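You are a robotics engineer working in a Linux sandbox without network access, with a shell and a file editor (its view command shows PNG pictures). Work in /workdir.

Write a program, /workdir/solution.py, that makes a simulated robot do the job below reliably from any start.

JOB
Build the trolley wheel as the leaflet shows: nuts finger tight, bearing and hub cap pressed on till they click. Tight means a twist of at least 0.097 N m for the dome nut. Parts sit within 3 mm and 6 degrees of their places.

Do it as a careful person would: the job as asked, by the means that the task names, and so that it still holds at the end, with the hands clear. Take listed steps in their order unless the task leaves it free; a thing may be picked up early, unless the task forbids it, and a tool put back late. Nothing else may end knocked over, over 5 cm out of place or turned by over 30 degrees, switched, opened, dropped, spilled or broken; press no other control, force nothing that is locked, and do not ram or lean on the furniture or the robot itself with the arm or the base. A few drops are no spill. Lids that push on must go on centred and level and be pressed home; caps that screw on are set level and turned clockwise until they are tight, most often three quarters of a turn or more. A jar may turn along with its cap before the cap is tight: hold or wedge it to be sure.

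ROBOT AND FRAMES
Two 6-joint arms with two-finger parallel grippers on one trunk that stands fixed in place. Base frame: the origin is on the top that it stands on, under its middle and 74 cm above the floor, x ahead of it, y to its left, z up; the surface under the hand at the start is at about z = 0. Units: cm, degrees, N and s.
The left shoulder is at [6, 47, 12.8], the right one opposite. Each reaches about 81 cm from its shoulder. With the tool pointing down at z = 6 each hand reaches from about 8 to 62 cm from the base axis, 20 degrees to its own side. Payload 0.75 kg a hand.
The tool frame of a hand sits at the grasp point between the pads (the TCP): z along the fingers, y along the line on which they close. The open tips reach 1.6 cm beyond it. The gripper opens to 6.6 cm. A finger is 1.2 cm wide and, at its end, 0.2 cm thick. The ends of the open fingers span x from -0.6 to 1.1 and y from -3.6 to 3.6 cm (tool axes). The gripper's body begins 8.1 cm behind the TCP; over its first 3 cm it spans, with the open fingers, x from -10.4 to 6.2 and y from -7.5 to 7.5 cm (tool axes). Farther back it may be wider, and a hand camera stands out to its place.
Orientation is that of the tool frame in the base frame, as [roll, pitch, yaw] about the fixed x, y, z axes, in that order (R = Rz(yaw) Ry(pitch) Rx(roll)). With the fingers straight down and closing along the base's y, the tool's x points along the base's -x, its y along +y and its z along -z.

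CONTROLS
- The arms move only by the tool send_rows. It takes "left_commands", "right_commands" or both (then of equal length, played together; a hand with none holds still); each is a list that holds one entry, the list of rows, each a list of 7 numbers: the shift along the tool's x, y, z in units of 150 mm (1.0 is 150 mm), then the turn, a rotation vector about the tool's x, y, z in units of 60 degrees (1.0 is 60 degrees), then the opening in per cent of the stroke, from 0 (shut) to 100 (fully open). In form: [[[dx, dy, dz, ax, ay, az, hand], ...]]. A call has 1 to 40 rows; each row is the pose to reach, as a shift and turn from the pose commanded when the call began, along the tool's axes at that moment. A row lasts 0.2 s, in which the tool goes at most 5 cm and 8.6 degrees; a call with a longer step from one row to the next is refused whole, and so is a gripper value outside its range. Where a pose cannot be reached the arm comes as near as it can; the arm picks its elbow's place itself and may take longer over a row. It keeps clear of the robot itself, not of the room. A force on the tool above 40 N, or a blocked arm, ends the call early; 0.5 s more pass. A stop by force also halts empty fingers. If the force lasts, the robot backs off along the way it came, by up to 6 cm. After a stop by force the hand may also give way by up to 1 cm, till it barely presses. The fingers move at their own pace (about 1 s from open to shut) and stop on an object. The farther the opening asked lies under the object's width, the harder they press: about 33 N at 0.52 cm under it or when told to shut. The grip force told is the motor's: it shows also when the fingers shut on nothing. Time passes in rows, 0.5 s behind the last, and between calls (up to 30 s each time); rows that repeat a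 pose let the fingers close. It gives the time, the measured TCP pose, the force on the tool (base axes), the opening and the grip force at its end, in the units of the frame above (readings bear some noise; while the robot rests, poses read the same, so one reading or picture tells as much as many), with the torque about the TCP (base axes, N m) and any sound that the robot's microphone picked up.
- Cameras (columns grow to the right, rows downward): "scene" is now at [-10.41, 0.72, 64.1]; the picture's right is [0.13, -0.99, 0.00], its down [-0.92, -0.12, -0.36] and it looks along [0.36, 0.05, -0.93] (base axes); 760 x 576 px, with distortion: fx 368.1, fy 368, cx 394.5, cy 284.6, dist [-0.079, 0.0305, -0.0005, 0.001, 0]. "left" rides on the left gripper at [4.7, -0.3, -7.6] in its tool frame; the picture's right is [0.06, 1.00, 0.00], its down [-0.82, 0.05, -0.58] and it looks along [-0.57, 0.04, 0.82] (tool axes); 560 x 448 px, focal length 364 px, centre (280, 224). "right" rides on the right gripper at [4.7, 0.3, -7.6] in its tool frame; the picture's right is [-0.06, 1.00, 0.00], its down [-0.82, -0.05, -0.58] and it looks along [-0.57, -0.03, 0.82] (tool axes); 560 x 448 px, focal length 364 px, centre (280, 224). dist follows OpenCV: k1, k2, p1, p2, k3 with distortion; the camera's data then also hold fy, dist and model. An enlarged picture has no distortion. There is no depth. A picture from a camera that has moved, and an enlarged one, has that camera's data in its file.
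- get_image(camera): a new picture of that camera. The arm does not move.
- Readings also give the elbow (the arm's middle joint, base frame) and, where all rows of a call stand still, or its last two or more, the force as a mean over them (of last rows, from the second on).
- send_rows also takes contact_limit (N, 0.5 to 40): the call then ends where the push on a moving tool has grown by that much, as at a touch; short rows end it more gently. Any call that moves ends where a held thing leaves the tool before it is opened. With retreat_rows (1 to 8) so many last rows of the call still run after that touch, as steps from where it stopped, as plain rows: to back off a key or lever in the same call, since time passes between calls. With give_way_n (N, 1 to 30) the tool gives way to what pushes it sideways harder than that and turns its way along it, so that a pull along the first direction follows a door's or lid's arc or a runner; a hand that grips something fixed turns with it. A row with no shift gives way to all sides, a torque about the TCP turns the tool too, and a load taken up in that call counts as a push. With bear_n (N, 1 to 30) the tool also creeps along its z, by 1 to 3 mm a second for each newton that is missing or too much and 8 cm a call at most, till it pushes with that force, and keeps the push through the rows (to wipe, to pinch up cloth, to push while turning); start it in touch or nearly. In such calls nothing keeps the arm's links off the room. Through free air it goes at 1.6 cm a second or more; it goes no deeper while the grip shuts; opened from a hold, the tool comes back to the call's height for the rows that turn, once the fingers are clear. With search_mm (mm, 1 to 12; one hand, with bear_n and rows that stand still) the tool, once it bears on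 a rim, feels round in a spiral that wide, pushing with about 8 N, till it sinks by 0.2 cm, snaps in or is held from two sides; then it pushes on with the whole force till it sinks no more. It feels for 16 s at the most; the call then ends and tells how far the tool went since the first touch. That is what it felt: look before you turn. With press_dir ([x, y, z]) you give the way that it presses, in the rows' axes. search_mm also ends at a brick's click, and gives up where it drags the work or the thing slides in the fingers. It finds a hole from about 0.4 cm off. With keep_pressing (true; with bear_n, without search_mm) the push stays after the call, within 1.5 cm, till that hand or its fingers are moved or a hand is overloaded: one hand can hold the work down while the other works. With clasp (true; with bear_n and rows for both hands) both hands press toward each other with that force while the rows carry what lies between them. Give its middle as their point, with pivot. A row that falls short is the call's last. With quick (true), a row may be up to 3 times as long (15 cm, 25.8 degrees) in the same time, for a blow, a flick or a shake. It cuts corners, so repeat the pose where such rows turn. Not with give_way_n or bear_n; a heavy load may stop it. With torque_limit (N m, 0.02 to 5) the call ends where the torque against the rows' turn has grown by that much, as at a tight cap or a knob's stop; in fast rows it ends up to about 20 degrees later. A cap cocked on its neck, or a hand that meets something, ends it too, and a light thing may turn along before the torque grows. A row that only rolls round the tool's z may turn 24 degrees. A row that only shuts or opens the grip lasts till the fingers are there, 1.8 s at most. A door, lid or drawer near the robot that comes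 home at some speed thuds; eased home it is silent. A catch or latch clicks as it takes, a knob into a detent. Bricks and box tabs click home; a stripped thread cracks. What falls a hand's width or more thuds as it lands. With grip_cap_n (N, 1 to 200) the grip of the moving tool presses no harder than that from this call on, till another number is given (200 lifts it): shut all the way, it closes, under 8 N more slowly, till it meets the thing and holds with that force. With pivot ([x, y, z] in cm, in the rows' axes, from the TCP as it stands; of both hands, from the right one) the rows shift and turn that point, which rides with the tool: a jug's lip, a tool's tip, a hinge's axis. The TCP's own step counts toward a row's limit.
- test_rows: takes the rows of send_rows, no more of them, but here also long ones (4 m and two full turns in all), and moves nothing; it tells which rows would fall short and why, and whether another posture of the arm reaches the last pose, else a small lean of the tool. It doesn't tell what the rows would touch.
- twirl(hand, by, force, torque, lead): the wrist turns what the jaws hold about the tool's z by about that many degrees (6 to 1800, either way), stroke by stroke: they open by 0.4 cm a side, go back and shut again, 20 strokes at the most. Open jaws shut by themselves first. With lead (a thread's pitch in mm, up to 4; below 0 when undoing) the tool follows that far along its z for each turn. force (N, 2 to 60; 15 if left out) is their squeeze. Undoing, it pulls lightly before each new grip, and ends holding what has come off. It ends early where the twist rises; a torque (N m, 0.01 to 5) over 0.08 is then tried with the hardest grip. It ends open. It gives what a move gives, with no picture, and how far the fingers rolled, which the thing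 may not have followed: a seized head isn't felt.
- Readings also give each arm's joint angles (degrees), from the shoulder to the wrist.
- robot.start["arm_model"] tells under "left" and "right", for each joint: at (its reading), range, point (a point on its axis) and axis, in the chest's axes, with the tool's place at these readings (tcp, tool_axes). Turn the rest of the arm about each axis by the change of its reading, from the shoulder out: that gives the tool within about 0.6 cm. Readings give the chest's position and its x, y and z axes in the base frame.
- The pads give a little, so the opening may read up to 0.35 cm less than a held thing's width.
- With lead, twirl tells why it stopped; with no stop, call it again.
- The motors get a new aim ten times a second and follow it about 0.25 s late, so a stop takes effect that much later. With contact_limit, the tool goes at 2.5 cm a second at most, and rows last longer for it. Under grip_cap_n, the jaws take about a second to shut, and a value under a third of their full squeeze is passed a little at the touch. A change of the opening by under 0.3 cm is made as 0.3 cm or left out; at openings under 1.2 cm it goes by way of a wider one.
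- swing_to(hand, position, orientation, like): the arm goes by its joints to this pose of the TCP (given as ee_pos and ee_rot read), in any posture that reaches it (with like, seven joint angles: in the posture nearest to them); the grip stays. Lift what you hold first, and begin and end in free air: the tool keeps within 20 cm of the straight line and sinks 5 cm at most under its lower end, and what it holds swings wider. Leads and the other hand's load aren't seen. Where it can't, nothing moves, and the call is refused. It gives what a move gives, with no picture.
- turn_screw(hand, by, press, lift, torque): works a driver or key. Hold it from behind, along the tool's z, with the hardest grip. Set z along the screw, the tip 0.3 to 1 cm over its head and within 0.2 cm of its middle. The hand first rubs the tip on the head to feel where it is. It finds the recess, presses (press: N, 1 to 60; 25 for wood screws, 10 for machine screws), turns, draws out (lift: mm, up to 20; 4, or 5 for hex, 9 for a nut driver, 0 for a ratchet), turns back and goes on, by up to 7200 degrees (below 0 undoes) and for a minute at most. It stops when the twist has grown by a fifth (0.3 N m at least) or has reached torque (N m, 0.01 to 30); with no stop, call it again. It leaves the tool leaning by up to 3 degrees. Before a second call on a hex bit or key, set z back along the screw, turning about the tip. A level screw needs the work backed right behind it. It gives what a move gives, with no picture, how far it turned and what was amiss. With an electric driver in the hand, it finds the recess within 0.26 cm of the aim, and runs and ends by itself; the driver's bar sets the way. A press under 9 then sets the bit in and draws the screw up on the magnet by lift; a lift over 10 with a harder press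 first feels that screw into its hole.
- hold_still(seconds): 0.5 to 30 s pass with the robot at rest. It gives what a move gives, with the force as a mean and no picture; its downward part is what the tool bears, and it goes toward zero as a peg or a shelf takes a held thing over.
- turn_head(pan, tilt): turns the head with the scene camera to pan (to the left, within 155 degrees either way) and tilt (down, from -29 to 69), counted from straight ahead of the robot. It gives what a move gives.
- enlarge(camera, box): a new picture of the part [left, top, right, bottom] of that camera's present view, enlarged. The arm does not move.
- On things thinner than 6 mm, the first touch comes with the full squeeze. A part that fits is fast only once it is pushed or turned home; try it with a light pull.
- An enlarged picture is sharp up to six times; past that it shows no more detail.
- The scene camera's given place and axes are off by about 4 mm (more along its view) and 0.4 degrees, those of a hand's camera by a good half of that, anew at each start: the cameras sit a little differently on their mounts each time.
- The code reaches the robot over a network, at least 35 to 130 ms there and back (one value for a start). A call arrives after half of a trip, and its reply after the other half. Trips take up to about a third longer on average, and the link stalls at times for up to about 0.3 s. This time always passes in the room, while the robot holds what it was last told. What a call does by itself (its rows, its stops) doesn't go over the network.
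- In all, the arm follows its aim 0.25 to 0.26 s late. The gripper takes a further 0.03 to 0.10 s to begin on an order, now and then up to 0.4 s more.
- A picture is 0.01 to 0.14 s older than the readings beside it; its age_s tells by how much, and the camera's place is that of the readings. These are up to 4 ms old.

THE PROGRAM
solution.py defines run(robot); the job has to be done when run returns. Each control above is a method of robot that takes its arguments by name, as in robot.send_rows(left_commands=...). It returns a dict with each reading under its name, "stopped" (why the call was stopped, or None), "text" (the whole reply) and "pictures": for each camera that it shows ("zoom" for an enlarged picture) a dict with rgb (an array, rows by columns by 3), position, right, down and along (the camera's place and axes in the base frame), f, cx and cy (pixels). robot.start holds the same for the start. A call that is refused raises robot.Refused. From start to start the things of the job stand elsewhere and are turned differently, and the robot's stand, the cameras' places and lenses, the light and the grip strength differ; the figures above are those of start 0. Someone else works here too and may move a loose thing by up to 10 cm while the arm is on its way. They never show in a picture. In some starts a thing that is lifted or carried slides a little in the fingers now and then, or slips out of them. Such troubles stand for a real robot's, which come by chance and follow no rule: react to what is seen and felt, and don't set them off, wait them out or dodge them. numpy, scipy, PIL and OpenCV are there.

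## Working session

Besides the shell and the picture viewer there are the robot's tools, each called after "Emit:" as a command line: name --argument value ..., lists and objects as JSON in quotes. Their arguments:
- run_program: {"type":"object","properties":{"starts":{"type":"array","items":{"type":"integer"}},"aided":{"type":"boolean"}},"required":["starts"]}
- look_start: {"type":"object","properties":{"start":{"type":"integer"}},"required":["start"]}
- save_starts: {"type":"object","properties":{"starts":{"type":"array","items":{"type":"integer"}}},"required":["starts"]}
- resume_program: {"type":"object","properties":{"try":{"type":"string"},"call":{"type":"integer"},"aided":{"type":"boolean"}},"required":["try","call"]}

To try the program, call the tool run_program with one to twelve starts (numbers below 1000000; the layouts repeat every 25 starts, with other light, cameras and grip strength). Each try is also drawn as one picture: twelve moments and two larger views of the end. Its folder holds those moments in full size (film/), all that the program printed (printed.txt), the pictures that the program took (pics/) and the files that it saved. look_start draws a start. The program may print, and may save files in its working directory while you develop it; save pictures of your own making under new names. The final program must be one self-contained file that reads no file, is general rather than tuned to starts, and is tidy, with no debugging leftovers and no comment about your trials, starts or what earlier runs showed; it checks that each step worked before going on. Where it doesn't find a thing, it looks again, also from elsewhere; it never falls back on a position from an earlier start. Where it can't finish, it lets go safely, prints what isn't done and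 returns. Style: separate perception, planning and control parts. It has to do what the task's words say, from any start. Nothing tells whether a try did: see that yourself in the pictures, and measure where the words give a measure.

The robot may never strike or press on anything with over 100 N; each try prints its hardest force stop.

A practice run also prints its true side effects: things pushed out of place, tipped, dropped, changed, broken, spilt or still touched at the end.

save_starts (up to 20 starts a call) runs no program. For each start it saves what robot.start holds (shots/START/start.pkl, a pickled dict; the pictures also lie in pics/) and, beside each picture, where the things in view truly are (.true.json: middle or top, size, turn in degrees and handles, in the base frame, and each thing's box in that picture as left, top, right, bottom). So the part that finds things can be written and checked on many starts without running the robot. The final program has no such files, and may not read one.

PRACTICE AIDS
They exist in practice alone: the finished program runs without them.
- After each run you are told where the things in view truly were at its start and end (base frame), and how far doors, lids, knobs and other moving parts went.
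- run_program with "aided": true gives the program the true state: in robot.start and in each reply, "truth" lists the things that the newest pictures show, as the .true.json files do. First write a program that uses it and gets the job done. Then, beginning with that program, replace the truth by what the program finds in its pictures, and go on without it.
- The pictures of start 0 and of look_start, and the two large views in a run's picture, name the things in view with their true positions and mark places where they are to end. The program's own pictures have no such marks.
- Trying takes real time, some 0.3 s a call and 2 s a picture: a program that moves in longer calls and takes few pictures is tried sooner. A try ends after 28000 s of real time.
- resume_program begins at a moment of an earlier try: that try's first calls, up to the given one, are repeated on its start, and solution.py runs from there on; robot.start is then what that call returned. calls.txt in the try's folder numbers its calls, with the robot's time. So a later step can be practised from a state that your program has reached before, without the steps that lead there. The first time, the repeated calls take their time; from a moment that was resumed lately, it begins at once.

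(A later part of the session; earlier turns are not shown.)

```bash
cd /workdir; ls; ls runs | tail -20; wc -l src/*.py; cat dev/x11.py
```

```text
dev
pics
runs
shots
solution.py
src
start0
031_start100
031_start101
031_start102
031_start103
031_start104
031_start105
031_start106
031_start107
031_start108
031_start109
031_start110
031_start111
032_start125
032_start126
032_start127
032_start128
032_start129
032_start130
032_start132
032_start134
  119 src/a_base.py
  233 src/b_edges.py
  179 src/c_parts.py
  139 src/d_find.py
  100 src/e_hand.py
   45 src/f_kin.py
  331 src/g_arm.py
   26 src/h_room.py
  336 src/j_bench.py
  470 src/k_build.py
 1978 total
def small(robot): return [t for t in robot.truth if t['name'] in TRUE.values()]
def experiment(robot):
    b=Builder(robot); rng=np.random.default_rng(int(abs(truth(robot,'studded rim half')[0]['yaw'])))
    for s in (b.prepare,b.make_room,b.fit_tyre,b.fit_outer_half): b.attempt(s)
    b.look_over_wheel(b.witness); b.moved=False
    for i,kind in enumerate((NUT,NUT,NUT,NUT,TUBE,BEARING,CAP)):
        try:
            if not b.spots[kind]: continue
            arm=b.fetch(kind).arm; h=carry_height(kind)
            view=arm.viewpoint(apply(b.wheel,FLANGE_TOP*UP),arm.bearing(b.wheel[:3,3]),20,angle=18); view=raised(view,max(0,h-view[2,3]))
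            path=arm.route(view,h); targets=arm.plan(path); n=int(len(path)*rng.uniform(.25,1))
            if i in (1,3):
                n=min(n,4); arm.follow(path[:n]); arm.move(arm.tool@pose(rotation=turn_y(35))); arm.grip(kind.width+1.5)
            else:
                if arm.aim is None: arm.take_command()
                aims=[t+arm.lead() for t in targets]; pre=len(arm.within_row_limits(aims[:max(n,1)])); aims=arm.within_row_limits(aims)[:40]
                rows=arm.rows(aims,0)
                for r in rows[pre-1:]: r[6]=100*(kind.width+1)/6.6
                arm.opening=kind.width+1; arm.send(rows); arm.aim=None
            note('DROP',i,kind.name,path[n-1][:3,3],b.wheel[:3,3]); b.load=None
            b.robot.hold_still(seconds=2)
        except Failure as f: note('FAILURE',f); b.clear_hands()
    seen={}
    for look in b.lookouts():
        whole=look(); keep(picture=whole,tag='whole',truth=robot.truth)
        for t in small(robot): seen[(t['name'],tuple(np.round(t['centre'][:2])))]=t
        if len(_KEEP) and sum(k.get('tag')=='whole' for k in _KEEP) in (1,2,3):
            for box in tiles_of(whole): keep(picture=look(box),tag='tile')
        if sum(k.get('tag')=='whole' for k in _KEEP)>=3: break
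    for t in seen.values():
        note('END',t['name'],t['centre'],t['tilt'],t['yaw'],round(flat_distance(t['centre'],b.wheel[:3,3]),1))
        if t['tilt']>8 or t['centre'][2]>3.5:
            c=np.array(t['centre'])
            try:
                arm=b.arm_for(c)
                for d,tw in ((18,0),(14,50)):
                    b.view(arm,c,d,tw); keep(picture=arm.look_at(c,4.5),tag='close',t=t,truth=robot.truth,wheel=b.wheel)
            except Failure as f: note('FAILURE',f)
```

```bash
cd /workdir; cat src/a_base.py src/b_edges.py src/c_parts.py
```

```text
"""Builds the trolley wheel: tyre, outer rim half, four dome nuts, spacer tube, bearing, hub cap.

Lengths are in cm. A pose is a 4 x 4 matrix. The file has four parts: geometry, perception,
control and planning.
"""
import re

import cv2
import numpy as np
from scipy.spatial.transform import Rotation

# ======================================================================================
# Geometry
# ======================================================================================
UP = np.array([0.0, 0.0, 1.0])


def pose(position=(0, 0, 0), rotation=None):
    result = np.eye(4)
    result[:3, 3] = position
    if rotation is not None:
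        result[:3, :3] = rotation
    return result


def turn(rotvec):
    return Rotation.from_rotvec(rotvec).as_matrix()


def turn_z(degrees):
    return turn([0, 0, np.radians(degrees)])


def turn_y(degrees):
    return turn([0, np.radians(degrees), 0])


def rotvec_of(rotation):
    return Rotation.from_matrix(rotation).as_rotvec()


def inverse(frame):
    return pose(-frame[:3, :3].T @ frame[:3, 3], frame[:3, :3].T)


def apply(frame, points):
    return np.asarray(points, float) @ frame[:3, :3].T + frame[:3, 3]


def nudge(step):
    """The pose for a small step: a shift followed by a rotation vector in radians."""
    return pose(step[:3], turn(step[3:]))


def difference(goal, now):
    """The shift and rotation vector from one pose to another, in the axes they are given in."""
    return np.r_[goal[:3, 3] - now[:3, 3], rotvec_of(goal[:3, :3] @ now[:3, :3].T)]


def raised(frame, height):
    return pose([0, 0, height]) @ frame


def heading(vector):
    return float(np.degrees(np.arctan2(vector[1], vector[0])))


def direction(degrees):
    return np.array([np.cos(np.radians(degrees)), np.sin(np.radians(degrees)), 0.0])


def wrap(angle, period=360.0):
    return (angle + period / 2) % period - period / 2


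def yaw_of(frame):
    return heading(frame[:3, 0])


def tilt_of(frame):
    return float(np.degrees(np.arccos(min(1.0, abs(frame[2, 2])))))


def flat_distance(a, b):
    return float(np.hypot(a[0] - b[0], a[1] - b[1]))


def standing(position, yaw=0.0):
    """The pose of a part that stands upright."""
    return pose(position, turn_z(yaw))


def pointing_down(position, facing, pitch=0.0):
    """The pose of a tool with its fingers down and its camera looking towards `facing`."""
    return pose(position, turn_z(facing) @ turn_y(pitch) @ np.diag([-1.0, 1.0, -1.0]))


def facing_of(tool):
    return heading(tool[:3, 1]) - 90.0


def spokes(count):
    angle = (np.arange(count) + 0.5) * 2 * np.pi / count
    return np.c_[np.cos(angle), np.sin(angle), np.zeros(count)]


def along_rays(points, eye, height):
    """Where the rays from `eye` through the points pass a height."""
    share = (height - eye[2]) / np.minimum(points[..., 2:] - eye[2], -1.0)
    return eye + (points - eye) * share


def clearance(points, posts):
    """How far points stay outside upright cylinders (x, y, radius, bottom, top); below zero is inside one."""
    x, y, radius, bottom, top = np.array(posts, float).T[:, :, None]
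    aside = np.hypot(points[:, 0] - x, points[:, 1] - y) - radius
    return float(np.maximum(aside, np.maximum(points[:, 2] - top, bottom - points[:, 2])).min())


# ======================================================================================
# Perception: pictures and edge fitting
# ======================================================================================
class Picture:
    """One picture with its camera. `camera` is the camera's pose in the base frame."""

    def __init__(self, data):
        self.rgb = np.asarray(data["rgb"], np.float32)
        self.height, self.width = self.rgb.shape[:2]
        self.focal = np.array([data["f"], data.get("fy", data["f"])], float)
        self.centre = np.array([data["cx"], data["cy"]], float) - 0.5
        self.dist = data.get("dist")
        u, _, v = np.linalg.svd(np.c_[data["right"], data["down"], data["along"]])
        self.camera = pose(data["position"], u @ v)
        self.hidden = np.zeros((self.height, self.width), np.float32)
        self._channels = {}

    def project(self, points):
        """Pixels of points given in the camera's frame."""
        depth = np.maximum(points[..., 2:], 0.5)
        xy = np.clip(points[..., :2] / depth, -3, 3)
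        if self.dist is not None:
            k1, k2, p1, p2, k3 = self.dist
            x, y = xy[..., 0], xy[..., 1]
            r2 = x * x + y * y
            gain = 1 + r2 * (k1 + r2 * (k2 + r2 * k3))
            xy = np.stack([x * gain + 2 * p1 * x * y + p2 * (r2 + 2 * x * x),
                           y * gain + p1 * (r2 + 2 * y * y) + 2 * p2 * x * y], -1)
        return xy * self.focal + self.centre

    def pixels(self, points):
        """Pixels of points given in the base frame."""
        return self.project(apply(inverse(self.camera), points))

    def shows(self, pixels, margin=1.0):
        u, v = pixels[..., 0], pixels[..., 1]
        inside = (u > margin) & (u < self.width - 1 - margin) & (v > margin) & (v < self.height - 1 - margin)
        return inside & (sample(self.hidden, pixels) < 0.01)

    def box_round(self, point, radius):
        """The box to enlarge so as to show `radius` cm round a point; None if that takes the whole view."""
        size = np.array([self.width, self.height])
        depth = max(apply(inverse(self.camera), point)[2], 1.0)
        half = size / self.height * max(1.15 * radius * self.focal[0] / depth, self.height / 10)
        if half[1] > 0.45 * self.height:
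            return None
        middle = np.clip(self.pixels(point), half, size - half)
        return [int(value) for value in np.r_[middle - half, middle + half]]

    def hide(self, points):
        """Marks the outline of points in the camera's frame as blocked from view."""
        hull = cv2.convexHull(self.project(points).astype(np.float32))
        cv2.fillConvexPoly(self.hidden, np.round(hull).astype(np.int32), 1.0)

    def hide_part(self, kind, part):
        """Marks a small part, at a pose in the base frame, as blocked from view."""
        ring = (kind.posts[0][0] + 0.15) * spokes(16)
        self.hide(apply(inverse(self.camera) @ part, np.r_[ring - 0.1 * UP, ring + kind.height * UP]))

    def channel(self, name):
        if name not in self._channels:
            r, g, b = cv2.split(cv2.GaussianBlur(self.rgb, (0, 0), 0.7))
            self._channels[name] = {
                "R": lambda: r,
                "grey": lambda: (r + g + b) / 3,
                "red": lambda: r - (g + b) / 2,
                "yellow": lambda: (r + g) / 2 - b,
                "blue": lambda: 60 * np.log((b + 8) / (r + 8)),
                "colour": lambda: np.maximum(b - 0.6 * r, r - 0.6 * b),
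                "log": lambda: 100 * np.log((r + g + b) / 3 + 20),
            }[name]()
        return self._channels[name]

    def slopes(self, name, blur, border):
        """The gradient of a channel, blurred by some pixels, inside a border of zeros."""
        image = cv2.GaussianBlur(self.channel(name), (0, 0), 0.6 * blur)
        slope = np.dstack([cv2.Sobel(image, -1, 1, 0), cv2.Sobel(image, -1, 0, 1)]) * blur / 3
        slope[cv2.dilate(self.hidden, np.ones((3, 3))) > 0] = 0
        return np.pad(slope, ((border, border), (border, border), (0, 0)))


def sample(image, pixels):
    shape = pixels.shape[:-1]
    grid = np.asarray(pixels, np.float32).reshape(-1, shape[-1], 2)
    values = cv2.remap(image, grid[..., 0], grid[..., 1], cv2.INTER_LINEAR, borderMode=cv2.BORDER_REPLICATE)
    return values.reshape(shape + image.shape[2:])


class Edge:
    """Points along an edge of a part. `sign` tells whether `channel` rises (1) or falls (-1)
    towards `outward`; 0 takes either."""

    def __init__(self, points, along, outward, channel, sign, weight=1.0):
        self.points, self.along, self.outward = points, along, outward
        self.channel, self.sign, self.weight = channel, sign, weight

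    def only(self, keep):
        return Edge(self.points[keep], self.along[keep], self.outward[keep], self.channel, self.sign, self.weight)


def circle(centre, radius, channel, sign, count=32, weight=1.0):
    out = spokes(count)
    return Edge(np.asarray(centre) + radius * out, np.cross(UP, out), out, channel, sign, weight)


def outline(eye, profile, channel, sign, count=96, weight=1.0):
    """The silhouette of a turned part with a convex (radius, height) profile, seen from `eye`."""
    out = spokes(count)
    radius, height = np.asarray(profile, float).T
    slope = (radius - (out @ eye)[:, None]) / np.maximum(eye[2] - height, 0.1)
    pick = slope.argmax(1)
    points = out * radius[pick, None] + UP * height[pick, None]
    return Edge(points, np.cross(UP, out), out, channel, sign, weight)


def segment(start, end, outward, channel, sign, count=8, weight=1.0):
    start, end = np.asarray(start, float), np.asarray(end, float)
    share = ((np.arange(count) + 0.5) / count)[:, None]
    along = (end - start) / np.linalg.norm(end - start)
    return Edge(start + share * (end - start), np.tile(along, (count, 1)), np.tile(outward, (count, 1)),
                channel, sign, weight)


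def edge_in_picture(picture, place, edge):
    """The pixels of an edge's points, and the outward normals there."""
    if not len(edge.points):
        return np.zeros((0, 2)), np.zeros((0, 2))
    pixels = picture.project(apply(place, edge.points))
    along = picture.project(apply(place, edge.points + 0.01 * edge.along)) - pixels
    outward = picture.project(apply(place, edge.points + 0.01 * edge.outward)) - pixels
    normal = along[:, ::-1] * [1, -1] / (np.linalg.norm(along, axis=1, keepdims=True) + 1e-9)
    return pixels, normal * np.sign((normal * outward).sum(1, keepdims=True))


def match_edge(picture, place, edge, reach):
    """Looks across an edge, `reach` pixels each way, for where the picture has it.
    Gives the points in view, their pixels as found, the normals and the edge's contrast there."""
    pixels, normal = edge_in_picture(picture, place, edge)
    offsets = np.arange(-reach - 1.0, reach + 1.01, 0.5)
    line = pixels[:, None] + offsets[:, None] * normal[:, None]
    side = normal[:, None, ::-1] * [1, -1]
    image = picture.channel(edge.channel)
    values = (sample(image, line - side) + sample(image, line) + sample(image, line + side)) / 3
    rise = values[:, 2:] - values[:, :-2]
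    rise = rise * edge.sign if edge.sign else np.abs(rise)
    peak = (rise[:, 1:-1] >= rise[:, 2:]) & (rise[:, 1:-1] >= rise[:, :-2])
    merit = np.where(peak, rise[:, 1:-1], 0) * (1 - 0.5 * (offsets[2:-2] / (reach + 0.5)) ** 2)
    best = merit.argmax(1) + 1
    rows = np.arange(len(best))
    before, top, after = rise[rows, best - 1], rise[rows, best], rise[rows, best + 1]
    shift = offsets[best + 1] + 0.25 * np.clip((before - after) / np.minimum(before - 2 * top + after, -1e-6), -2, 2)
    found = pixels + shift[:, None] * normal
    seen = picture.shows(pixels, 2) & picture.shows(found, 2)
    contrast = np.where(merit.max(1) > 0, top, 0)
    return edge.points[seen], found[seen], normal[seen], contrast[seen]


class Fit:
    """A part as fitted in a picture: `place` is its pose in the camera's frame, `share` the part
    of its edge points in view that were found, `count` their number."""

    def __init__(self, picture, place, share, count):
        self.picture, self.place, self.share, self.count = picture, place, share, count

    @property
    def pose(self):
        return self.picture.camera @ self.place


def fit_edges(picture, guess, edges_of, leeway, reach, tolerance=0.25, faint=3.0):
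    """Refines the pose `guess` (camera frame) of a part whose edges, for an eye at some point in the
    part's frame, are given by `edges_of`. `leeway` is how far the guess may be off along and about
    the part's axes (cm, degrees); `reach` is how far edges are first sought (cm), and those that lie beyond
    the share `tolerance` of that count less."""
    leeway = np.r_[leeway[:3], np.radians(leeway[3:])]
    scale = picture.focal[0] / np.linalg.norm(guess[:3, 3])
    reaches = [max(2.0, reach * scale)]
    while reaches[-1] > 2.0:
        reaches.append(max(2.0, reaches[-1] * 0.6))
    step, share, count = np.zeros(6), 0.0, 0
    for pixels in [reaches[0]] + reaches + [2.0]:
        place = guess @ nudge(step)
        edges = [edge for edge in edges_of(inverse(place)[:3, 3]) if len(edge.points)]
        matches = [match_edge(picture, place, edge, round(pixels)) for edge in edges]
        if sum(len(match[0]) for match in matches) < 12:
            return Fit(picture, place, 0.0, 0)
        points, found, normal, contrast = (np.concatenate(column) for column in zip(*matches))
        trust = np.concatenate([edge.weight * np.clip(match[3] / (3 * faint), 0, 1) * (match[3] > faint)
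                                for edge, match in zip(edges, matches)])

        def misses(at):
            return ((picture.project(apply(guess @ nudge(at), points)) - found) * normal).sum(1)

        for _ in range(4):
            miss = misses(step)
            slope = np.stack([(misses(step + 1e-4 * axis) - miss) / 1e-4 for axis in np.eye(6)], 1)
            weight = trust / (1 + (miss / max(0.5, tolerance * (pixels - 2) + 0.5)) ** 2) ** 2 / (0.5 * pixels) ** 2
            step = step - np.linalg.solve(slope.T @ (weight[:, None] * slope) + np.diag(leeway ** -2),
                                          slope.T @ (weight * miss) + step / leeway ** 2)
        good = (np.abs(misses(step)) < 1.0) & (contrast > faint)
        share, count = float(good.mean()), int(good.sum())
    return Fit(picture, guess @ nudge(step), share, count)


def sweep_edges(picture, guess, edges_of, spread, grain, yaws=(0,), sizes=(1.0,), strong=25.0):
    """Slides a part's edges over the picture in steps of `grain`, up to `spread` (cm across, cm up and down)
    from the pose `guess` (camera frame), at several yaws and distances. Gives the poses found, the best first."""
    scale = picture.focal[0] / guess[2, 3]
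    stride = max(1, round(grain * scale))
    shifts = np.arange(-int(max(spread) * scale / stride), int(max(spread) * scale / stride) + 1) * stride
    allowed = np.outer(np.abs(shifts) <= spread[1] * scale, np.abs(shifts) <= spread[0] * scale)
    slopes, results = {}, []
    for yaw in yaws:
        for size in sizes:
            place = pose(guess[:3, 3] / size, guess[:3, :3] @ turn_z(yaw))
            total, weights = np.zeros((len(shifts),) * 2, np.float32), 1e-9
            for edge in edges_of(inverse(place)[:3, 3]):
                if edge.channel not in slopes:
                    slopes[edge.channel] = picture.slopes(edge.channel, stride, shifts[-1] + 1)
                for pixel, normal in zip(*edge_in_picture(picture, place, edge)):
                    column, row = np.round(pixel).astype(int) + 1
                    if 0 < column <= picture.width and 0 < row <= picture.height:
                        window = slopes[edge.channel][row::stride, column::stride][:len(shifts), :len(shifts)]
                        rise, skew = window @ normal, np.abs(window @ [normal[1], -normal[0]])
                        rise = (rise * edge.sign if edge.sign else np.abs(rise)) - skew
                        total += edge.weight * np.clip(rise / strong, 0, 1) ** 0.5
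                    weights += edge.weight
            row, column = np.unravel_index(np.where(allowed, total, -1).argmax(), total.shape)
            moved = place[:3, 3] + np.r_[[shifts[column], shifts[row]] / picture.focal * place[2, 3], 0]
            results.append((total[row, column] / weights, pose(moved, place[:3, :3])))
    return [place for _, place in sorted(results, key=lambda result: -result[0])]


# ======================================================================================
# Perception: the parts' shapes. Each part's frame is at the middle of its underside.
# ======================================================================================
RIM_FACE = 2.6
FLANGE_TOP, POCKET_FLOOR, STUD_TOP, BOSS_TOP = 5.2, 5.8, 6.0, 6.6
STUD_PLACES = [3.9 * direction(90 * k) for k in range(4)]
HOLE_PLACES = [3.3 * direction(90 * k + 45) for k in range(4)]


def seen_past(points, eye, radius, height):
    """Which points show through a round opening at `height`."""
    crossing = along_rays(points, eye, height)
    return (np.hypot(crossing[:, 0], crossing[:, 1]) < radius) | (points[:, 2] > height)


def studded_edges(eye):
    edges = [circle(place + 2.5 * UP, 0.86, "R", 1) for place in HOLE_PLACES]
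    edges.append(circle(2.5 * UP, 0.75, "R", 1))
    edges += [circle(place + STUD_TOP * UP, 0.29, "grey", 0, 12, 0.3) for place in STUD_PLACES]
    edges.append(outline(eye, [(5.8, 0.1), (5.8, 0.75), (4.75, 2.35), (4.5, 2.6)], "red", -1, weight=0.5))
    return edges


def tyred_edges(eye):
    """The studded half as it shows inside the tyre."""
    edges = [edge.only(seen_past(edge.points, eye, TYRE_BORE - 0.1, TYRE_BEAD)) for edge in studded_edges(eye)[:-1]]
    drum = circle(2.35 * UP, 4.75, "red", -1, 64, 0.5)
    bead = circle(TYRE_BEAD * UP, TYRE_BORE, "red", -1, 64, 0.1)
    return edges + [drum.only(seen_past(drum.points, eye, TYRE_BORE - 0.1, TYRE_BEAD) & (drum.outward @ eye < 0)),
                    bead.only(bead.outward @ eye > TYRE_BORE + 0.1 * eye[2])]


def outer_edges(eye):
    edges = [circle(place + RIM_FACE * UP, 0.85, "R", 1) for place in HOLE_PLACES]
    edges += [circle(place + RIM_FACE * UP, 0.435, "R", 1, 20) for place in STUD_PLACES]
    edges.append(outline(eye, [(5.8, 1.8), (5.8, 2.42), (5.58, 2.6)], "red", -1))
    return edges


def joined_edges(eye):
    """The outer half as it shows on the wheel, in the wheel's frame."""
    edges = [circle(place + FLANGE_TOP * UP, 0.85, "R", 1) for place in HOLE_PLACES]
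    for place in STUD_PLACES:
        tip = circle(place + STUD_TOP * UP, 0.29, "red", 1, 16)
        edges.append(tip.only(tip.outward @ (eye - place) < 1.5))
    return edges + [circle(BOSS_TOP * UP, 1.3, "red", 1, 32, 0.5),
                    outline(eye, [(5.8, 4.4), (5.8, 5.02), (5.58, FLANGE_TOP)], "red", -1)]


TYRE_BORE, TYRE_BEAD = 4.87, 4.15
TYRE_TREAD = [(8.8, 0.33), (9.45, 0.8), (9.8, 1.3), (9.97, 2.0), (9.97, 3.0), (9.8, 3.7), (9.45, 4.2), (8.8, 4.67),
              (7.8, 4.98)]


def tyre_edges(eye):
    far, near = (circle(TYRE_BEAD * UP, TYRE_BORE, *looks, 72) for looks in (("log", 1), ("colour", -1)))
    bottom = circle(0.85 * UP, TYRE_BORE, "colour", -1, 72)
    wall_seen = far.outward @ eye < TYRE_BORE
    return [far.only(wall_seen), near.only(~wall_seen), bottom.only(seen_past(bottom.points, eye, TYRE_BORE, TYRE_BEAD)),
            outline(eye, TYRE_TREAD, "blue", 1, 144)]


NUT_FLATS, NUT_HEX, NUT_HEIGHT = 1.3, 0.9, 1.75
DOME_CENTRE, DOME_RADIUS = 1.15 * UP, 0.59


def nut_edges(eye):
    corners = [NUT_FLATS / np.sqrt(3) * direction(60 * k) for k in range(7)]
    faces = [direction(60 * k + 30) for k in range(6)]
    shown = [face @ eye > NUT_FLATS / 2 + 0.05 * eye[2] for face in faces]
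    across = np.cross(UP, eye) / np.linalg.norm(np.cross(UP, eye))
    out = spokes(40) @ np.array([across, np.cross(eye - DOME_CENTRE, across) / np.linalg.norm(eye - DOME_CENTRE), UP])
    dome = Edge(DOME_CENTRE + DOME_RADIUS * out, np.cross(eye - DOME_CENTRE, out), out, "log", 0, 0.5)
    edges = [dome.only(dome.points[:, 2] > DOME_CENTRE[2])]
    for k, face in enumerate(faces):
        top = segment(corners[k] + NUT_HEX * UP, corners[k + 1] + NUT_HEX * UP, face, "grey", -1, 8)
        ray = (eye - top.points) / np.linalg.norm(eye - top.points, axis=1, keepdims=True)
        beside_dome = np.linalg.norm(np.cross(DOME_CENTRE - top.points, ray), axis=1) > DOME_RADIUS + 0.02
        edges.append(top.only(beside_dome | shown[k]))
        if shown[k]:
            edges.append(segment(corners[k], corners[k + 1], face, "log", 0, 8))
        if shown[k] or shown[k - 1]:
            edges.append(segment(corners[k] + 0.1 * UP, corners[k] + 0.85 * UP, np.cross(UP, eye), "log", 0, 4, 0.5))
    return edges


def nut_top_edges(eye):
    """The corners and the dome of a nut whose flats are covered or mirror what is round them."""
    return [edge.only(edge.points[:, 2] >= NUT_HEX) for edge in nut_edges(eye)]


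BEARING_WIDTH, BEARING_HEIGHT = 2.6, 0.8


def bearing_edges(eye):
    top = BEARING_HEIGHT * UP
    return [circle(top, 1.22, "R", -1, 40, 0.3), circle(top, 1.1, "R", 1, 40), circle(top, 0.75, "R", -1, 32),
            circle(top, 0.51, "R", 1, 24, 0.3)]


CAP_WIDTH, CAP_HEIGHT = 4.0, 1.4


def cap_edges(eye):
    hole = circle(CAP_HEIGHT * UP, 0.55, "R", 1, 32)
    return [outline(eye, [(2.01, 0.0), (2.01, 1.2), (1.82, 1.4)], "yellow", -1, 64), hole]


TUBE_WIDTH, TUBE_LENGTH = 1.4, 4.8


def tube_top_edges(eye):
    return [circle(TUBE_LENGTH * UP, 0.51, "grey", 1, 32), circle(TUBE_LENGTH * UP, 0.634, "grey", -1, 32, 0.2)]


def tube_edges(eye):
    edges = tube_top_edges(eye)
    for side in (-1, 1):
        out = direction(heading(eye) + side * np.degrees(np.arccos(0.7 / max(np.hypot(eye[0], eye[1]), 0.8))))
        edges.append(segment(0.7 * out + 0.2 * UP, 0.7 * out + 4.4 * UP, out, "log", 0, 16, 0.5))
    foot = circle(0.05 * UP, 0.7, "log", 0, 32, 0.5)
    return edges + [foot.only(foot.outward @ eye > 0.7)]


class Mark:
    """How a part looks from above: a channel's level, from 0 to 1, within each of several radii round its
    axis, at some height over the table. None is any level. `least` is the correlation that it takes."""

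    def __init__(self, channel, height, least, rings):
        self.channel, self.height, self.least, self.step = channel, height, least, rings[0][0] / 22
        distance = self.step * np.hypot(*np.mgrid[-22:23, -22:23])
        self.template = np.full(distance.shape, np.nan, np.float32)
        for radius, level in rings:
            self.template[distance < radius] = level


RIM_RINGS = [(7.3, 0), (6.3, None), (5.3, 1), (4.3, None), (2.3, 1), (1.0, None)]
TYRE_RINGS = [(12.5, 1), (10.7, None), (9.3, 0), (5.2, None)]


class Kind:
    """A kind of part. `level` is the height of its underside before it is picked up, `posts` are the
    (radius, top) of cylinders that enclose it, and `grain` is the size of its finest edges.
    It is gripped where it is `width` wide, with the fingertips `tips` above its underside."""

    def __init__(self, name, edges, mark, posts, grain, symmetry=0, width=0.0, tips=0.0, level=0.0, good=0.5):
        self.name, self.edges, self.mark, self.posts, self.grain = name, edges, mark, posts, grain
        self.symmetry, self.width, self.tips, self.level, self.good = symmetry, width, tips, level, good
        self.radius, self.height = np.max(posts, 0)
        self.large = self.radius > 5

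    def posts_at(self, position, margin):
        return [(position[0], position[1], radius + margin, -5.0, self.level + top + 0.2) for radius, top in self.posts]


STUDDED = Kind("studded half", studded_edges, Mark("red", 2.6, 0.75, RIM_RINGS),
               [(5.8, 2.6), (4.3, 6.0)], 0.15, 90, width=4.9, tips=1.9)
TYRE = Kind("tyre", tyre_edges, Mark("blue", 4.0, 0.7, TYRE_RINGS + [(2.5, 1)]),
            [(10.0, 4.0), (9.0, 5.0)], 0.25, width=5.15, tips=2.3, good=0.35)
OUTER = Kind("outer half", outer_edges, STUDDED.mark, [(5.8, 2.6), (1.7, 4.0)], 0.15, 90, width=3.4, tips=2.9)
NUT = Kind("dome nut", nut_edges, Mark("R", 1.35, 0.6, [(1.6, 0), (0.9, None), (0.45, 1)]),
           [(0.75, NUT_HEIGHT)], 0.04, 60, width=NUT_FLATS, tips=0.27, good=0.25)
TUBE = Kind("spacer tube", tube_edges, Mark("R", 5.8, 0.6, [(1.0, 0.35), (0.7, 1), (0.52, 0)]),
            [(0.7, TUBE_LENGTH), (3.5, 0.0)], 0.04, width=TUBE_WIDTH, tips=3.6, level=1.0)
BEARING = Kind("bearing", bearing_edges, Mark("R", 0.8, 0.6, [(1.7, 0.2), (1.3, 1), (1.1, 0), (0.75, 1), (0.51, 0)]),
               [(1.3, BEARING_HEIGHT)], 0.04, width=BEARING_WIDTH, tips=0.35)
CAP = Kind("hub cap", cap_edges, Mark("yellow", 1.4, 0.72, [(3.2, 0), (2.3, None), (1.8, 1), (0.7, None), (0.45, 0)]),
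           [(2.0, CAP_HEIGHT)], 0.08, width=CAP_WIDTH, tips=0.45)
TYRED = Kind("wheel", tyred_edges, Mark("red", 3.5, 0.7, [(9.0, 0), (6.5, None), (2.6, 1)]),
             TYRE.posts + [(4.3, 6.0)], 0.15, 90)
JOINED = Kind("wheel", joined_edges, Mark("red", FLANGE_TOP, 0.7, RIM_RINGS[:4]), TYRE.posts + [(4.7, 8.0)], 0.15, 90)

# The height of the underside of each part on the hub.
SEATS = {TUBE: 0.9, BEARING: POCKET_FLOOR, CAP: 5.5}
# What shows of a small part on the wheel, and the height of the point in it that keeps to the seat's axis.
TOPS = {NUT: (nut_top_edges, 1.0), TUBE: (tube_top_edges, TUBE_LENGTH), BEARING: (bearing_edges, 0.5),
        CAP: (cap_edges, 0.0)}
```

```bash
cd /workdir; cat src/d_find.py src/e_hand.py src/f_kin.py src/h_room.py
```

```text
# ======================================================================================
# Perception: finding parts
# ======================================================================================
TABLE = np.array([(x, y, 0.0) for x in range(-10, 45, 2) for y in range(-54, 55, 2)])


def correlate(view, seen, template):
    """How well a template (NaN: any value) matches the seen part of a view, at each place."""
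    used = np.isfinite(template).astype(np.float32)
    pattern = np.nan_to_num(template)
    seen = seen.astype(np.float32)
    view = (view - view.mean()) * seen

    def slide(image, kernel):
        return cv2.filter2D(image, -1, kernel, borderType=cv2.BORDER_CONSTANT)

    count = np.maximum(slide(seen, used), 1)
    view_sum, pattern_sum = slide(view, used), slide(seen, pattern)
    view_spread = np.maximum(slide(view * view, used) - view_sum ** 2 / count, 0) + 50 * count
    pattern_spread = np.maximum(slide(seen, pattern * pattern) - pattern_sum ** 2 / count, 0) + 1e-3 * count
    score = (slide(view, pattern) - view_sum * pattern_sum / count) / np.sqrt(view_spread * pattern_spread)
    return score * (count > 0.7 * used.sum())


def marks_in(picture, mark):
    """(score, point) for the places over the table where a picture shows a mark."""
    area = TABLE[picture.shows(picture.pixels(TABLE + mark.height * UP))]
    if not len(area):
        return []
    x, y = np.meshgrid(*(np.arange(low - 3, high + 3, mark.step) for low, high in zip(area.min(0)[:2], area.max(0)[:2])))
    grid = np.stack([x, y, np.full_like(x, mark.height)], -1)
    pixels = picture.pixels(grid)
    score = correlate(sample(picture.channel(mark.channel), pixels), picture.shows(pixels), mark.template)
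    peaks = (score > mark.least) & (score == cv2.dilate(score, np.ones(mark.template.shape, np.uint8)))
    return list(zip(score[peaks], grid[peaks]))


def tiles_of(picture):
    """Overlapping boxes of a picture that, enlarged, show the table finely enough for the small parts."""
    area = TABLE[picture.shows(picture.pixels(TABLE))]
    if not len(area):
        return []
    pixels, whole = picture.pixels(area), np.array([picture.width, picture.height])
    distance = np.median(np.linalg.norm(area - picture.camera[:3, 3], axis=1))
    size = whole / np.clip(distance / picture.focal[0] / 0.05, 1.5, 6)
    cells = np.unique((pixels - pixels.min(0)) // (0.8 * size), axis=0)
    middles = np.clip(pixels.min(0) + (cells + 0.5) * 0.8 * size, size / 2, whole - size / 2)
    return [[int(value) for value in np.r_[middle - size / 2, middle + size / 2]] for middle in middles]


def spot_parts(look, wanted, posts):
    """Where parts seem to stand in a camera's view, the likeliest first. `look` takes a picture of a box or of
    the whole, `wanted` tells how many of each kind are sought, and what lies on `posts` is passed over."""
    whole = look()
    tiles = [] if all(kind.large for kind in wanted) else [look(box) for box in tiles_of(whole)]
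    posts, spots = list(posts), {kind: [] for kind in wanted}
    for kind in sorted(wanted, key=lambda kind: -kind.mark.step if kind is not NUT else 0):
        marks = [mark for picture in ([whole] if kind.large else tiles) for mark in marks_in(picture, kind.mark)]
        for score, point in sorted(marks, key=lambda mark: -mark[0]):
            ray = along_rays(point, whole.camera[:3, 3], np.arange(0, 7, 0.5)[:, None])
            if len(spots[kind]) < wanted[kind] and clearance(point[None] if kind.large else ray, posts) > 0:
                note("spotted", kind.name, score, point)
                spots[kind].append(point * [1, 1, 0])
                posts += kind.posts_at(point, 0.8)
    keep(picture=whole, tag="survey")
    return spots


def locate(picture, kind, guess, spread, tilt=0.3):
    """Fits a part that is within `spread` cm and `tilt` degrees of the pose `guess`. Gives None if it is not there."""
    starts = [(guess, spread if kind.large else 0.4)]
    if not kind.large:
        starts += [(standing(point * [1, 1, 0] + kind.level * UP), 0.4) for _, point in marks_in(picture, kind.mark)
                   if flat_distance(point, guess[:3, 3]) < spread]
    sizes = (1,) if kind is NUT else (0.94, 1, 1.06)  # a nut's edges are too faint to tell its distance
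    yaws, fits = np.arange(0, max(kind.symmetry, 1), 6), []
    for start, reach in starts:
        place = inverse(picture.camera) @ start
        leeway = (0.5, 0.5, 0.25 if kind is NUT else 0.12 * place[2, 3], tilt, tilt, 6 if kind.symmetry else 0.01)
        for rough in sweep_edges(picture, place, kind.edges, (reach, reach), kind.grain, yaws, sizes)[:3]:
            fits += [fit_edges(picture, rough, kind.edges, leeway, 2.5 * kind.grain, tolerance) for tolerance in (0.25, 0.6)]
    fit = max(fits, key=lambda fit: fit.count)
    note("locate", kind.name, fit.share, fit.count, fit.pose[:3, 3], yaw_of(fit.pose), tilt_of(fit.pose))
    keep(picture=picture, tag=kind.name, kind=kind.edges.__name__, guess=guess, place=fit.place, spread=spread, tilt=tilt)
    return fit if fit.share > kind.good and fit.count > 15 else None


def refine(picture, kind, guess):
    """Fits a large part that is within a few millimetres of the pose `guess`. Gives None if it is not there."""
    place = inverse(picture.camera) @ guess
    starts = [place] + sweep_edges(picture, place, kind.edges, (0.6, 0.6), kind.grain / 2)
    fit = max((fit_edges(picture, start, kind.edges, (0.3, 0.3, 0.1, 0.3, 0.3, 0.7), 0.3, tolerance)
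               for start in starts for tolerance in (0.25, 0.6)), key=lambda fit: fit.count)
    note("refine", fit.share, fit.count, difference(fit.pose, guess) * [1, 1, 1, 57, 57, 57])
    keep(picture=picture, tag="closely", kind=kind.edges.__name__, guess=guess, place=fit.place)
    return fit if fit.share > 0.35 and fit.count > 20 else None


def locate_held(picture, kind, guess):
    """Fits a small part that the fingers hold along its y, so that it can only have slid or tipped in its x-z plane."""
    edges, tips, leeway = kind.edges, (0, -8, 8), (0.2, 0.03, 0.2, 0.2, 6.0, 0.1)
    if kind is NUT:
        edges, tips, leeway = nut_top_edges, (0,), (0.2, 0.02, 0.05, 0.2, 0.2, 0.1)
    fits = []
    for tip in tips:
        place = inverse(picture.camera) @ guess @ pose(rotation=turn_y(tip))
        rough, = sweep_edges(picture, place, edges, (0.06, 0.6), kind.grain / 2)
        fits += [fit_edges(picture, rough, edges, leeway, 2.5 * kind.grain, tolerance) for tolerance in (0.25, 0.6)]
    fit = max(fits, key=lambda fit: fit.count)
    note("locate held", kind.name, fit.share, fit.count, difference(inverse(guess) @ fit.pose, np.eye(4)) * [1, 1, 1, 57, 57, 57])
    keep(picture=picture, tag="held " + kind.name, kind=edges.__name__, guess=guess, place=fit.place)
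    return fit if fit.share > 0.7 * kind.good else None


def locate_over_seat(picture, kind, seat, most):
    """The pose of a small part that stands up to `most` over its seat; None if it is not on the seat's axis.
    The bearing and the cap may be cocked."""
    edges, top = TOPS[kind]
    eye, cocked = picture.camera[:3, 3], kind in (BEARING, CAP)
    leeway = (0.3, 0.3, 0.5, *[8 if cocked else 0.3] * 2, 6 if kind.symmetry else 0.01)
    starts = [pose(height * UP) for height in np.arange(0.1, most, 0.5)]
    starts += [pose(0.5 * UP, turn(lean)) for lean in np.radians(20) * spokes(8) if cocked]
    fits = []
    for start in starts:
        place = inverse(picture.camera) @ seat @ start
        rough = sweep_edges(picture, place, edges, (0.15 + 0.15 * most, 0.15 + 0.35 * most), kind.grain,
                            np.arange(0, kind.symmetry + 1, 6))
        fits += [fit_edges(picture, each, edges, leeway, 2.5 * kind.grain) for each in rough[:3]]
    fit = max(fits, key=lambda fit: fit.count)
    heights = np.arange(-0.6, most + 0.6, 0.02)
    ray = along_rays(apply(fit.pose, top * UP), eye, seat[2, 3] + top + heights[:, None])
    aside = np.linalg.norm(ray[:, :2] - seat[:2, 3], axis=1)
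    note("height", kind.name, fit.share, fit.count, heights[aside.argmin()], aside.min(), tilt_of(fit.pose))
    keep(picture=picture, tag="seated " + kind.name, kind=edges.__name__, guess=seat, place=fit.place)
    if fit.share < 0.38 or aside.min() > 0.2 + 0.01 * tilt_of(fit.pose):
        return None
    return pose(seat[:3, 3] + heights[aside.argmin()] * UP, fit.pose[:3, :3])


# ======================================================================================
# Perception: where a hand and its camera truly are
# ======================================================================================
def finger_edges(width, tips):
    """The fingers' silhouette in the tool's frame, as the hand's camera sees it."""
    edges = []
    for side in (-1, 1):
        mirror, shift, inward = np.array([1, side, 1]), np.array([0, width / 2, 0]), [0, -side, 0]
        lines = [((0.973, 0.292, 1.4), (1.376, 1.149, -0.6), [1, 0, 0], 14),
                 ((-0.139, 0.031, 1.3), (-1.707, 0.466, -3.0), inward, 28)]
        if tips:
            lines.append(((0.72, 0.011, 1.597), (-0.1, 0.002, 1.557), inward, 10))
        edges += [segment((start + shift) * mirror, (end + shift) * mirror, out, "log", 1, count)
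                  for start, end, out, count in lines]
    return edges


def fit_fingers(picture, mount, width):
    """The tool's pose in the camera's frame, from a picture of the open fingers."""
    leeway, fits = (0.25, 0.25, 0.3, 0.2, 0.2, 0.2), []
    for aside in (0, -0.3, 0.3):
        for along in (0, -0.5, 0.5, -1.0, 1.0):
            guess = pose([aside, 0, along]) @ inverse(mount)
            rough = fit_edges(picture, guess, lambda eye: finger_edges(width, False), leeway, 0.5)
            fits.append(fit_edges(picture, rough.place, lambda eye: finger_edges(width, True), leeway, 0.1))
    return max(fits, key=lambda fit: fit.count)


def hide_fingers(picture, mount, width):
    finger = [(1.0, -0.08, 1.7), (-0.3, -0.08, 1.7), (1.05, 0.35, 1.6), (2.25, 2.7, -4.1), (-2.7, 0.55, -5.5),
              (-2.7, 6.0, -5.5)]
    carriage = [(2.7, 0.2, -4.2), (2.7, 9.0, -4.2), (0.5, 0.2, -6.0), (0.5, 9.0, -6.0)]
    for side in (-1, 1):
        for body in (finger, carriage):
            picture.hide(apply(inverse(mount), (np.array(body) + [0, width / 2, 0]) * [1, side, 1]))


class Calibration:
    """A Kalman filter for what the readings of an arm leave out. It learns from parts that stand
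    upright at a known height, and from one part being seen again at the same spot."""

    OFFSET, SAG, LEVEL, MOUNT, SPOT = slice(0, 6), slice(6, 12), 12, slice(13, 19), slice(19, 22)

    def __init__(self, chain, mount):
        self.chain, self.given_mount = chain, mount
        self.state = np.zeros(22)
        self.spread = np.diag(np.r_[np.radians([0.8, 1.2, 1.2, 2, 2, 1.5]), np.radians([0, 1, 1, 0, 1, 0]), 0.15,
                                    0.04, 0.03, 0.05, np.radians([0.2] * 3), 0, 0, 0] ** 2)
        self.drift = np.diag(np.r_[np.radians([0.02, 0.03, 0.03, 0.05, 0.05, 0.03]), np.zeros(6), 0.015,
                                   np.zeros(9)] ** 2)

    def offsets(self, angles, state):
        tool, points, axes = self.chain.frames(angles)
        levers = (np.cross((tool[:3, 3] + points[4]) / 2 - points, -UP) * axes).sum(1) / 50
        return state[self.OFFSET] + state[self.SAG] * levers

    def tool(self, angles, state=None):
        state = self.state if state is None else state
        return raised(self.chain.forward(angles + self.offsets(angles, state)), state[self.LEVEL])

    def mount(self, state=None):
        return nudge((self.state if state is None else state)[self.MOUNT]) @ self.given_mount

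    def angles_for(self, goal, near):
        """The readings at which the tool truly is at `goal`, or None."""
        angles = self.chain.solve(raised(goal, -self.state[self.LEVEL]), near)
        return None if angles is None else angles - self.offsets(angles, self.state)

    def learn(self, angles, place, level, depth_error, flat, again):
        """Takes in a part seen at `place` (camera frame) whose underside is at height `level`.
        `flat` says that the fit also tells tilt and yaw; `again` that it was the last part seen."""

        def misses(state):
            part = self.tool(angles, state) @ self.mount(state) @ place
            x, y, yaw = state[self.SPOT]
            return np.r_[part[:3, 3] - [x, y, level], part[:2, 2], np.radians(wrap(yaw_of(part) - np.degrees(yaw), 90))]

        camera = self.tool(angles) @ self.mount()
        part = camera @ place
        if not again or np.linalg.norm(misses(self.state)[:2]) > 1.5:
            self.state[self.SPOT] = [part[0, 3], part[1, 3], np.radians(yaw_of(part))]
            self.spread[self.SPOT, :] = self.spread[:, self.SPOT] = 0
            self.spread[self.SPOT, self.SPOT] = np.diag([25.0, 25.0, 1.0])
        self.spread += self.drift
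        ray = (part[:3, 3] - camera[:3, 3]) * depth_error
        noise = np.diag(np.r_[[0.025] * 3, np.radians([0.25] * 3) if flat else [1e3] * 3] ** 2)
        noise[:3, :3] += np.outer(ray, ray)
        miss = misses(self.state)
        slope = np.stack([(misses(self.state + 1e-5 * axis) - miss) / 1e-5 for axis in np.eye(22)], 1)
        weight = np.linalg.inv(slope @ self.spread @ slope.T + noise)
        surprise = float(miss @ weight @ miss)
        note("learn", miss[:3], np.degrees(miss[3:]), round(surprise, 1))
        if surprise > 40:
            return again and self.learn(angles, place, level, depth_error, flat, False)
        gain = self.spread @ slope.T @ weight
        self.state -= gain @ miss
        self.spread -= gain @ slope @ self.spread
        return True


# ======================================================================================
# Control: an arm's kinematics
# ======================================================================================
class Chain:
    """The six joints of an arm. Angles are in radians."""

    def __init__(self, model, chest):
        self.used = [k for k, axis in enumerate(model["axis"]) if np.linalg.norm(axis) > 0.5]
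        self.zero = np.radians(model["at"])[self.used]
        self.low, self.high = np.radians(model["range"])[self.used].T
        self.points = apply(chest, np.array(model["point"])[self.used])
        axes = np.array(model["axis"])[self.used] @ chest[:3, :3].T
        self.axes = axes / np.linalg.norm(axes, axis=1, keepdims=True)
        u, _, v = np.linalg.svd(np.transpose(model["tool_axes"]))
        self.tool = chest @ pose(model["tcp"], u @ v)

    def frames(self, angles):
        """The tool's pose, and the joints' points and axes."""
        moved, points, axes = np.eye(4), [], []
        for point, axis, rotation in zip(self.points, self.axes, turn(self.axes * (angles - self.zero)[:, None])):
            points.append(moved[:3, :3] @ point + moved[:3, 3])
            axes.append(moved[:3, :3] @ axis)
            moved = moved @ pose(point - rotation @ point, rotation)
        return moved @ self.tool, np.array(points), np.array(axes)

    def forward(self, angles):
        return self.frames(angles)[0]

    def jacobian(self, angles):
        tool, points, axes = self.frames(angles)
        return np.c_[np.cross(axes, tool[:3, 3] - points), axes].T

    def solve(self, goal, angles):
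        """The angles near the given ones that put the tool at `goal`; None if there are none."""
        scale = np.array([1, 1, 1, 20, 20, 20])
        for _ in range(60):
            miss = difference(goal, self.forward(angles)) * scale
            if np.abs(miss).max() < 1e-3:
                return angles
            slope = self.jacobian(angles) * scale[:, None]
            step = np.linalg.solve(slope.T @ slope + 0.05 * np.eye(6), slope.T @ miss)
            angles = angles + step / max(1.0, np.abs(step).max() / 0.4)
        return None


# ======================================================================================
# Planning: room for the hand
# ======================================================================================
MAST_POSTS = [(0, 0, 6.0, 0, 5.0), (0, 0, 4.7, 0, 10.0)] + [(2 - 0.3 * z, 0, 3.8, z - 3, z + 3) for z in range(12, 45, 5)]
BASE_POSTS = [(10.5, 0, 2.0), (6.5, 0, 15.0)]


def hand_points(opening):
    """Points on the outside of the hand and on the camera's line of sight, in the tool's frame."""
    points = [(1.5, 0, -1.5), (3.0, 0, -4.5)]
    for z, back, front, thick in ((TIP, -0.2, 0.8, 0.2), (0.5, -0.5, 1.1, 0.7), (-0.6, -0.9, 1.4, 1.15),
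                                  (-2.0, -1.4, 1.8, 1.8), (-4.1, -2.2, 2.3, 2.7)):
        points += [(x, side * (opening / 2 + y), z) for x in (back, front) for y in (0, thick) for side in (-1, 1)]
    for z in (-7.6, -11.0):
        points += [(x, y, z) for x in (-3, 3) for y in (-7.5, -4, 0, 4, 7.5)]
        points += [(x, y, z) for x in (-10.4, -7, 6.2) for y in (-2, 2)]
    return np.r_[points, 4.5 * spokes(8) - 15 * UP, 4.5 * spokes(8) - 20 * UP]


def crowding(tool, opening, posts):
    """A cost for how far the hand reaches into things, or towards the table's long edges, where the leaflet stands."""
    points = apply(tool, hand_points(opening))
    beyond = (np.abs(points[:, 0] - 13) - 20 - 0.3 * points[:, 2])[np.abs(points[:, 1]) < 37]
    return 10 * max(0.0, -clearance(points, posts)) + 0.5 * beyond.max(initial=0.0)
```

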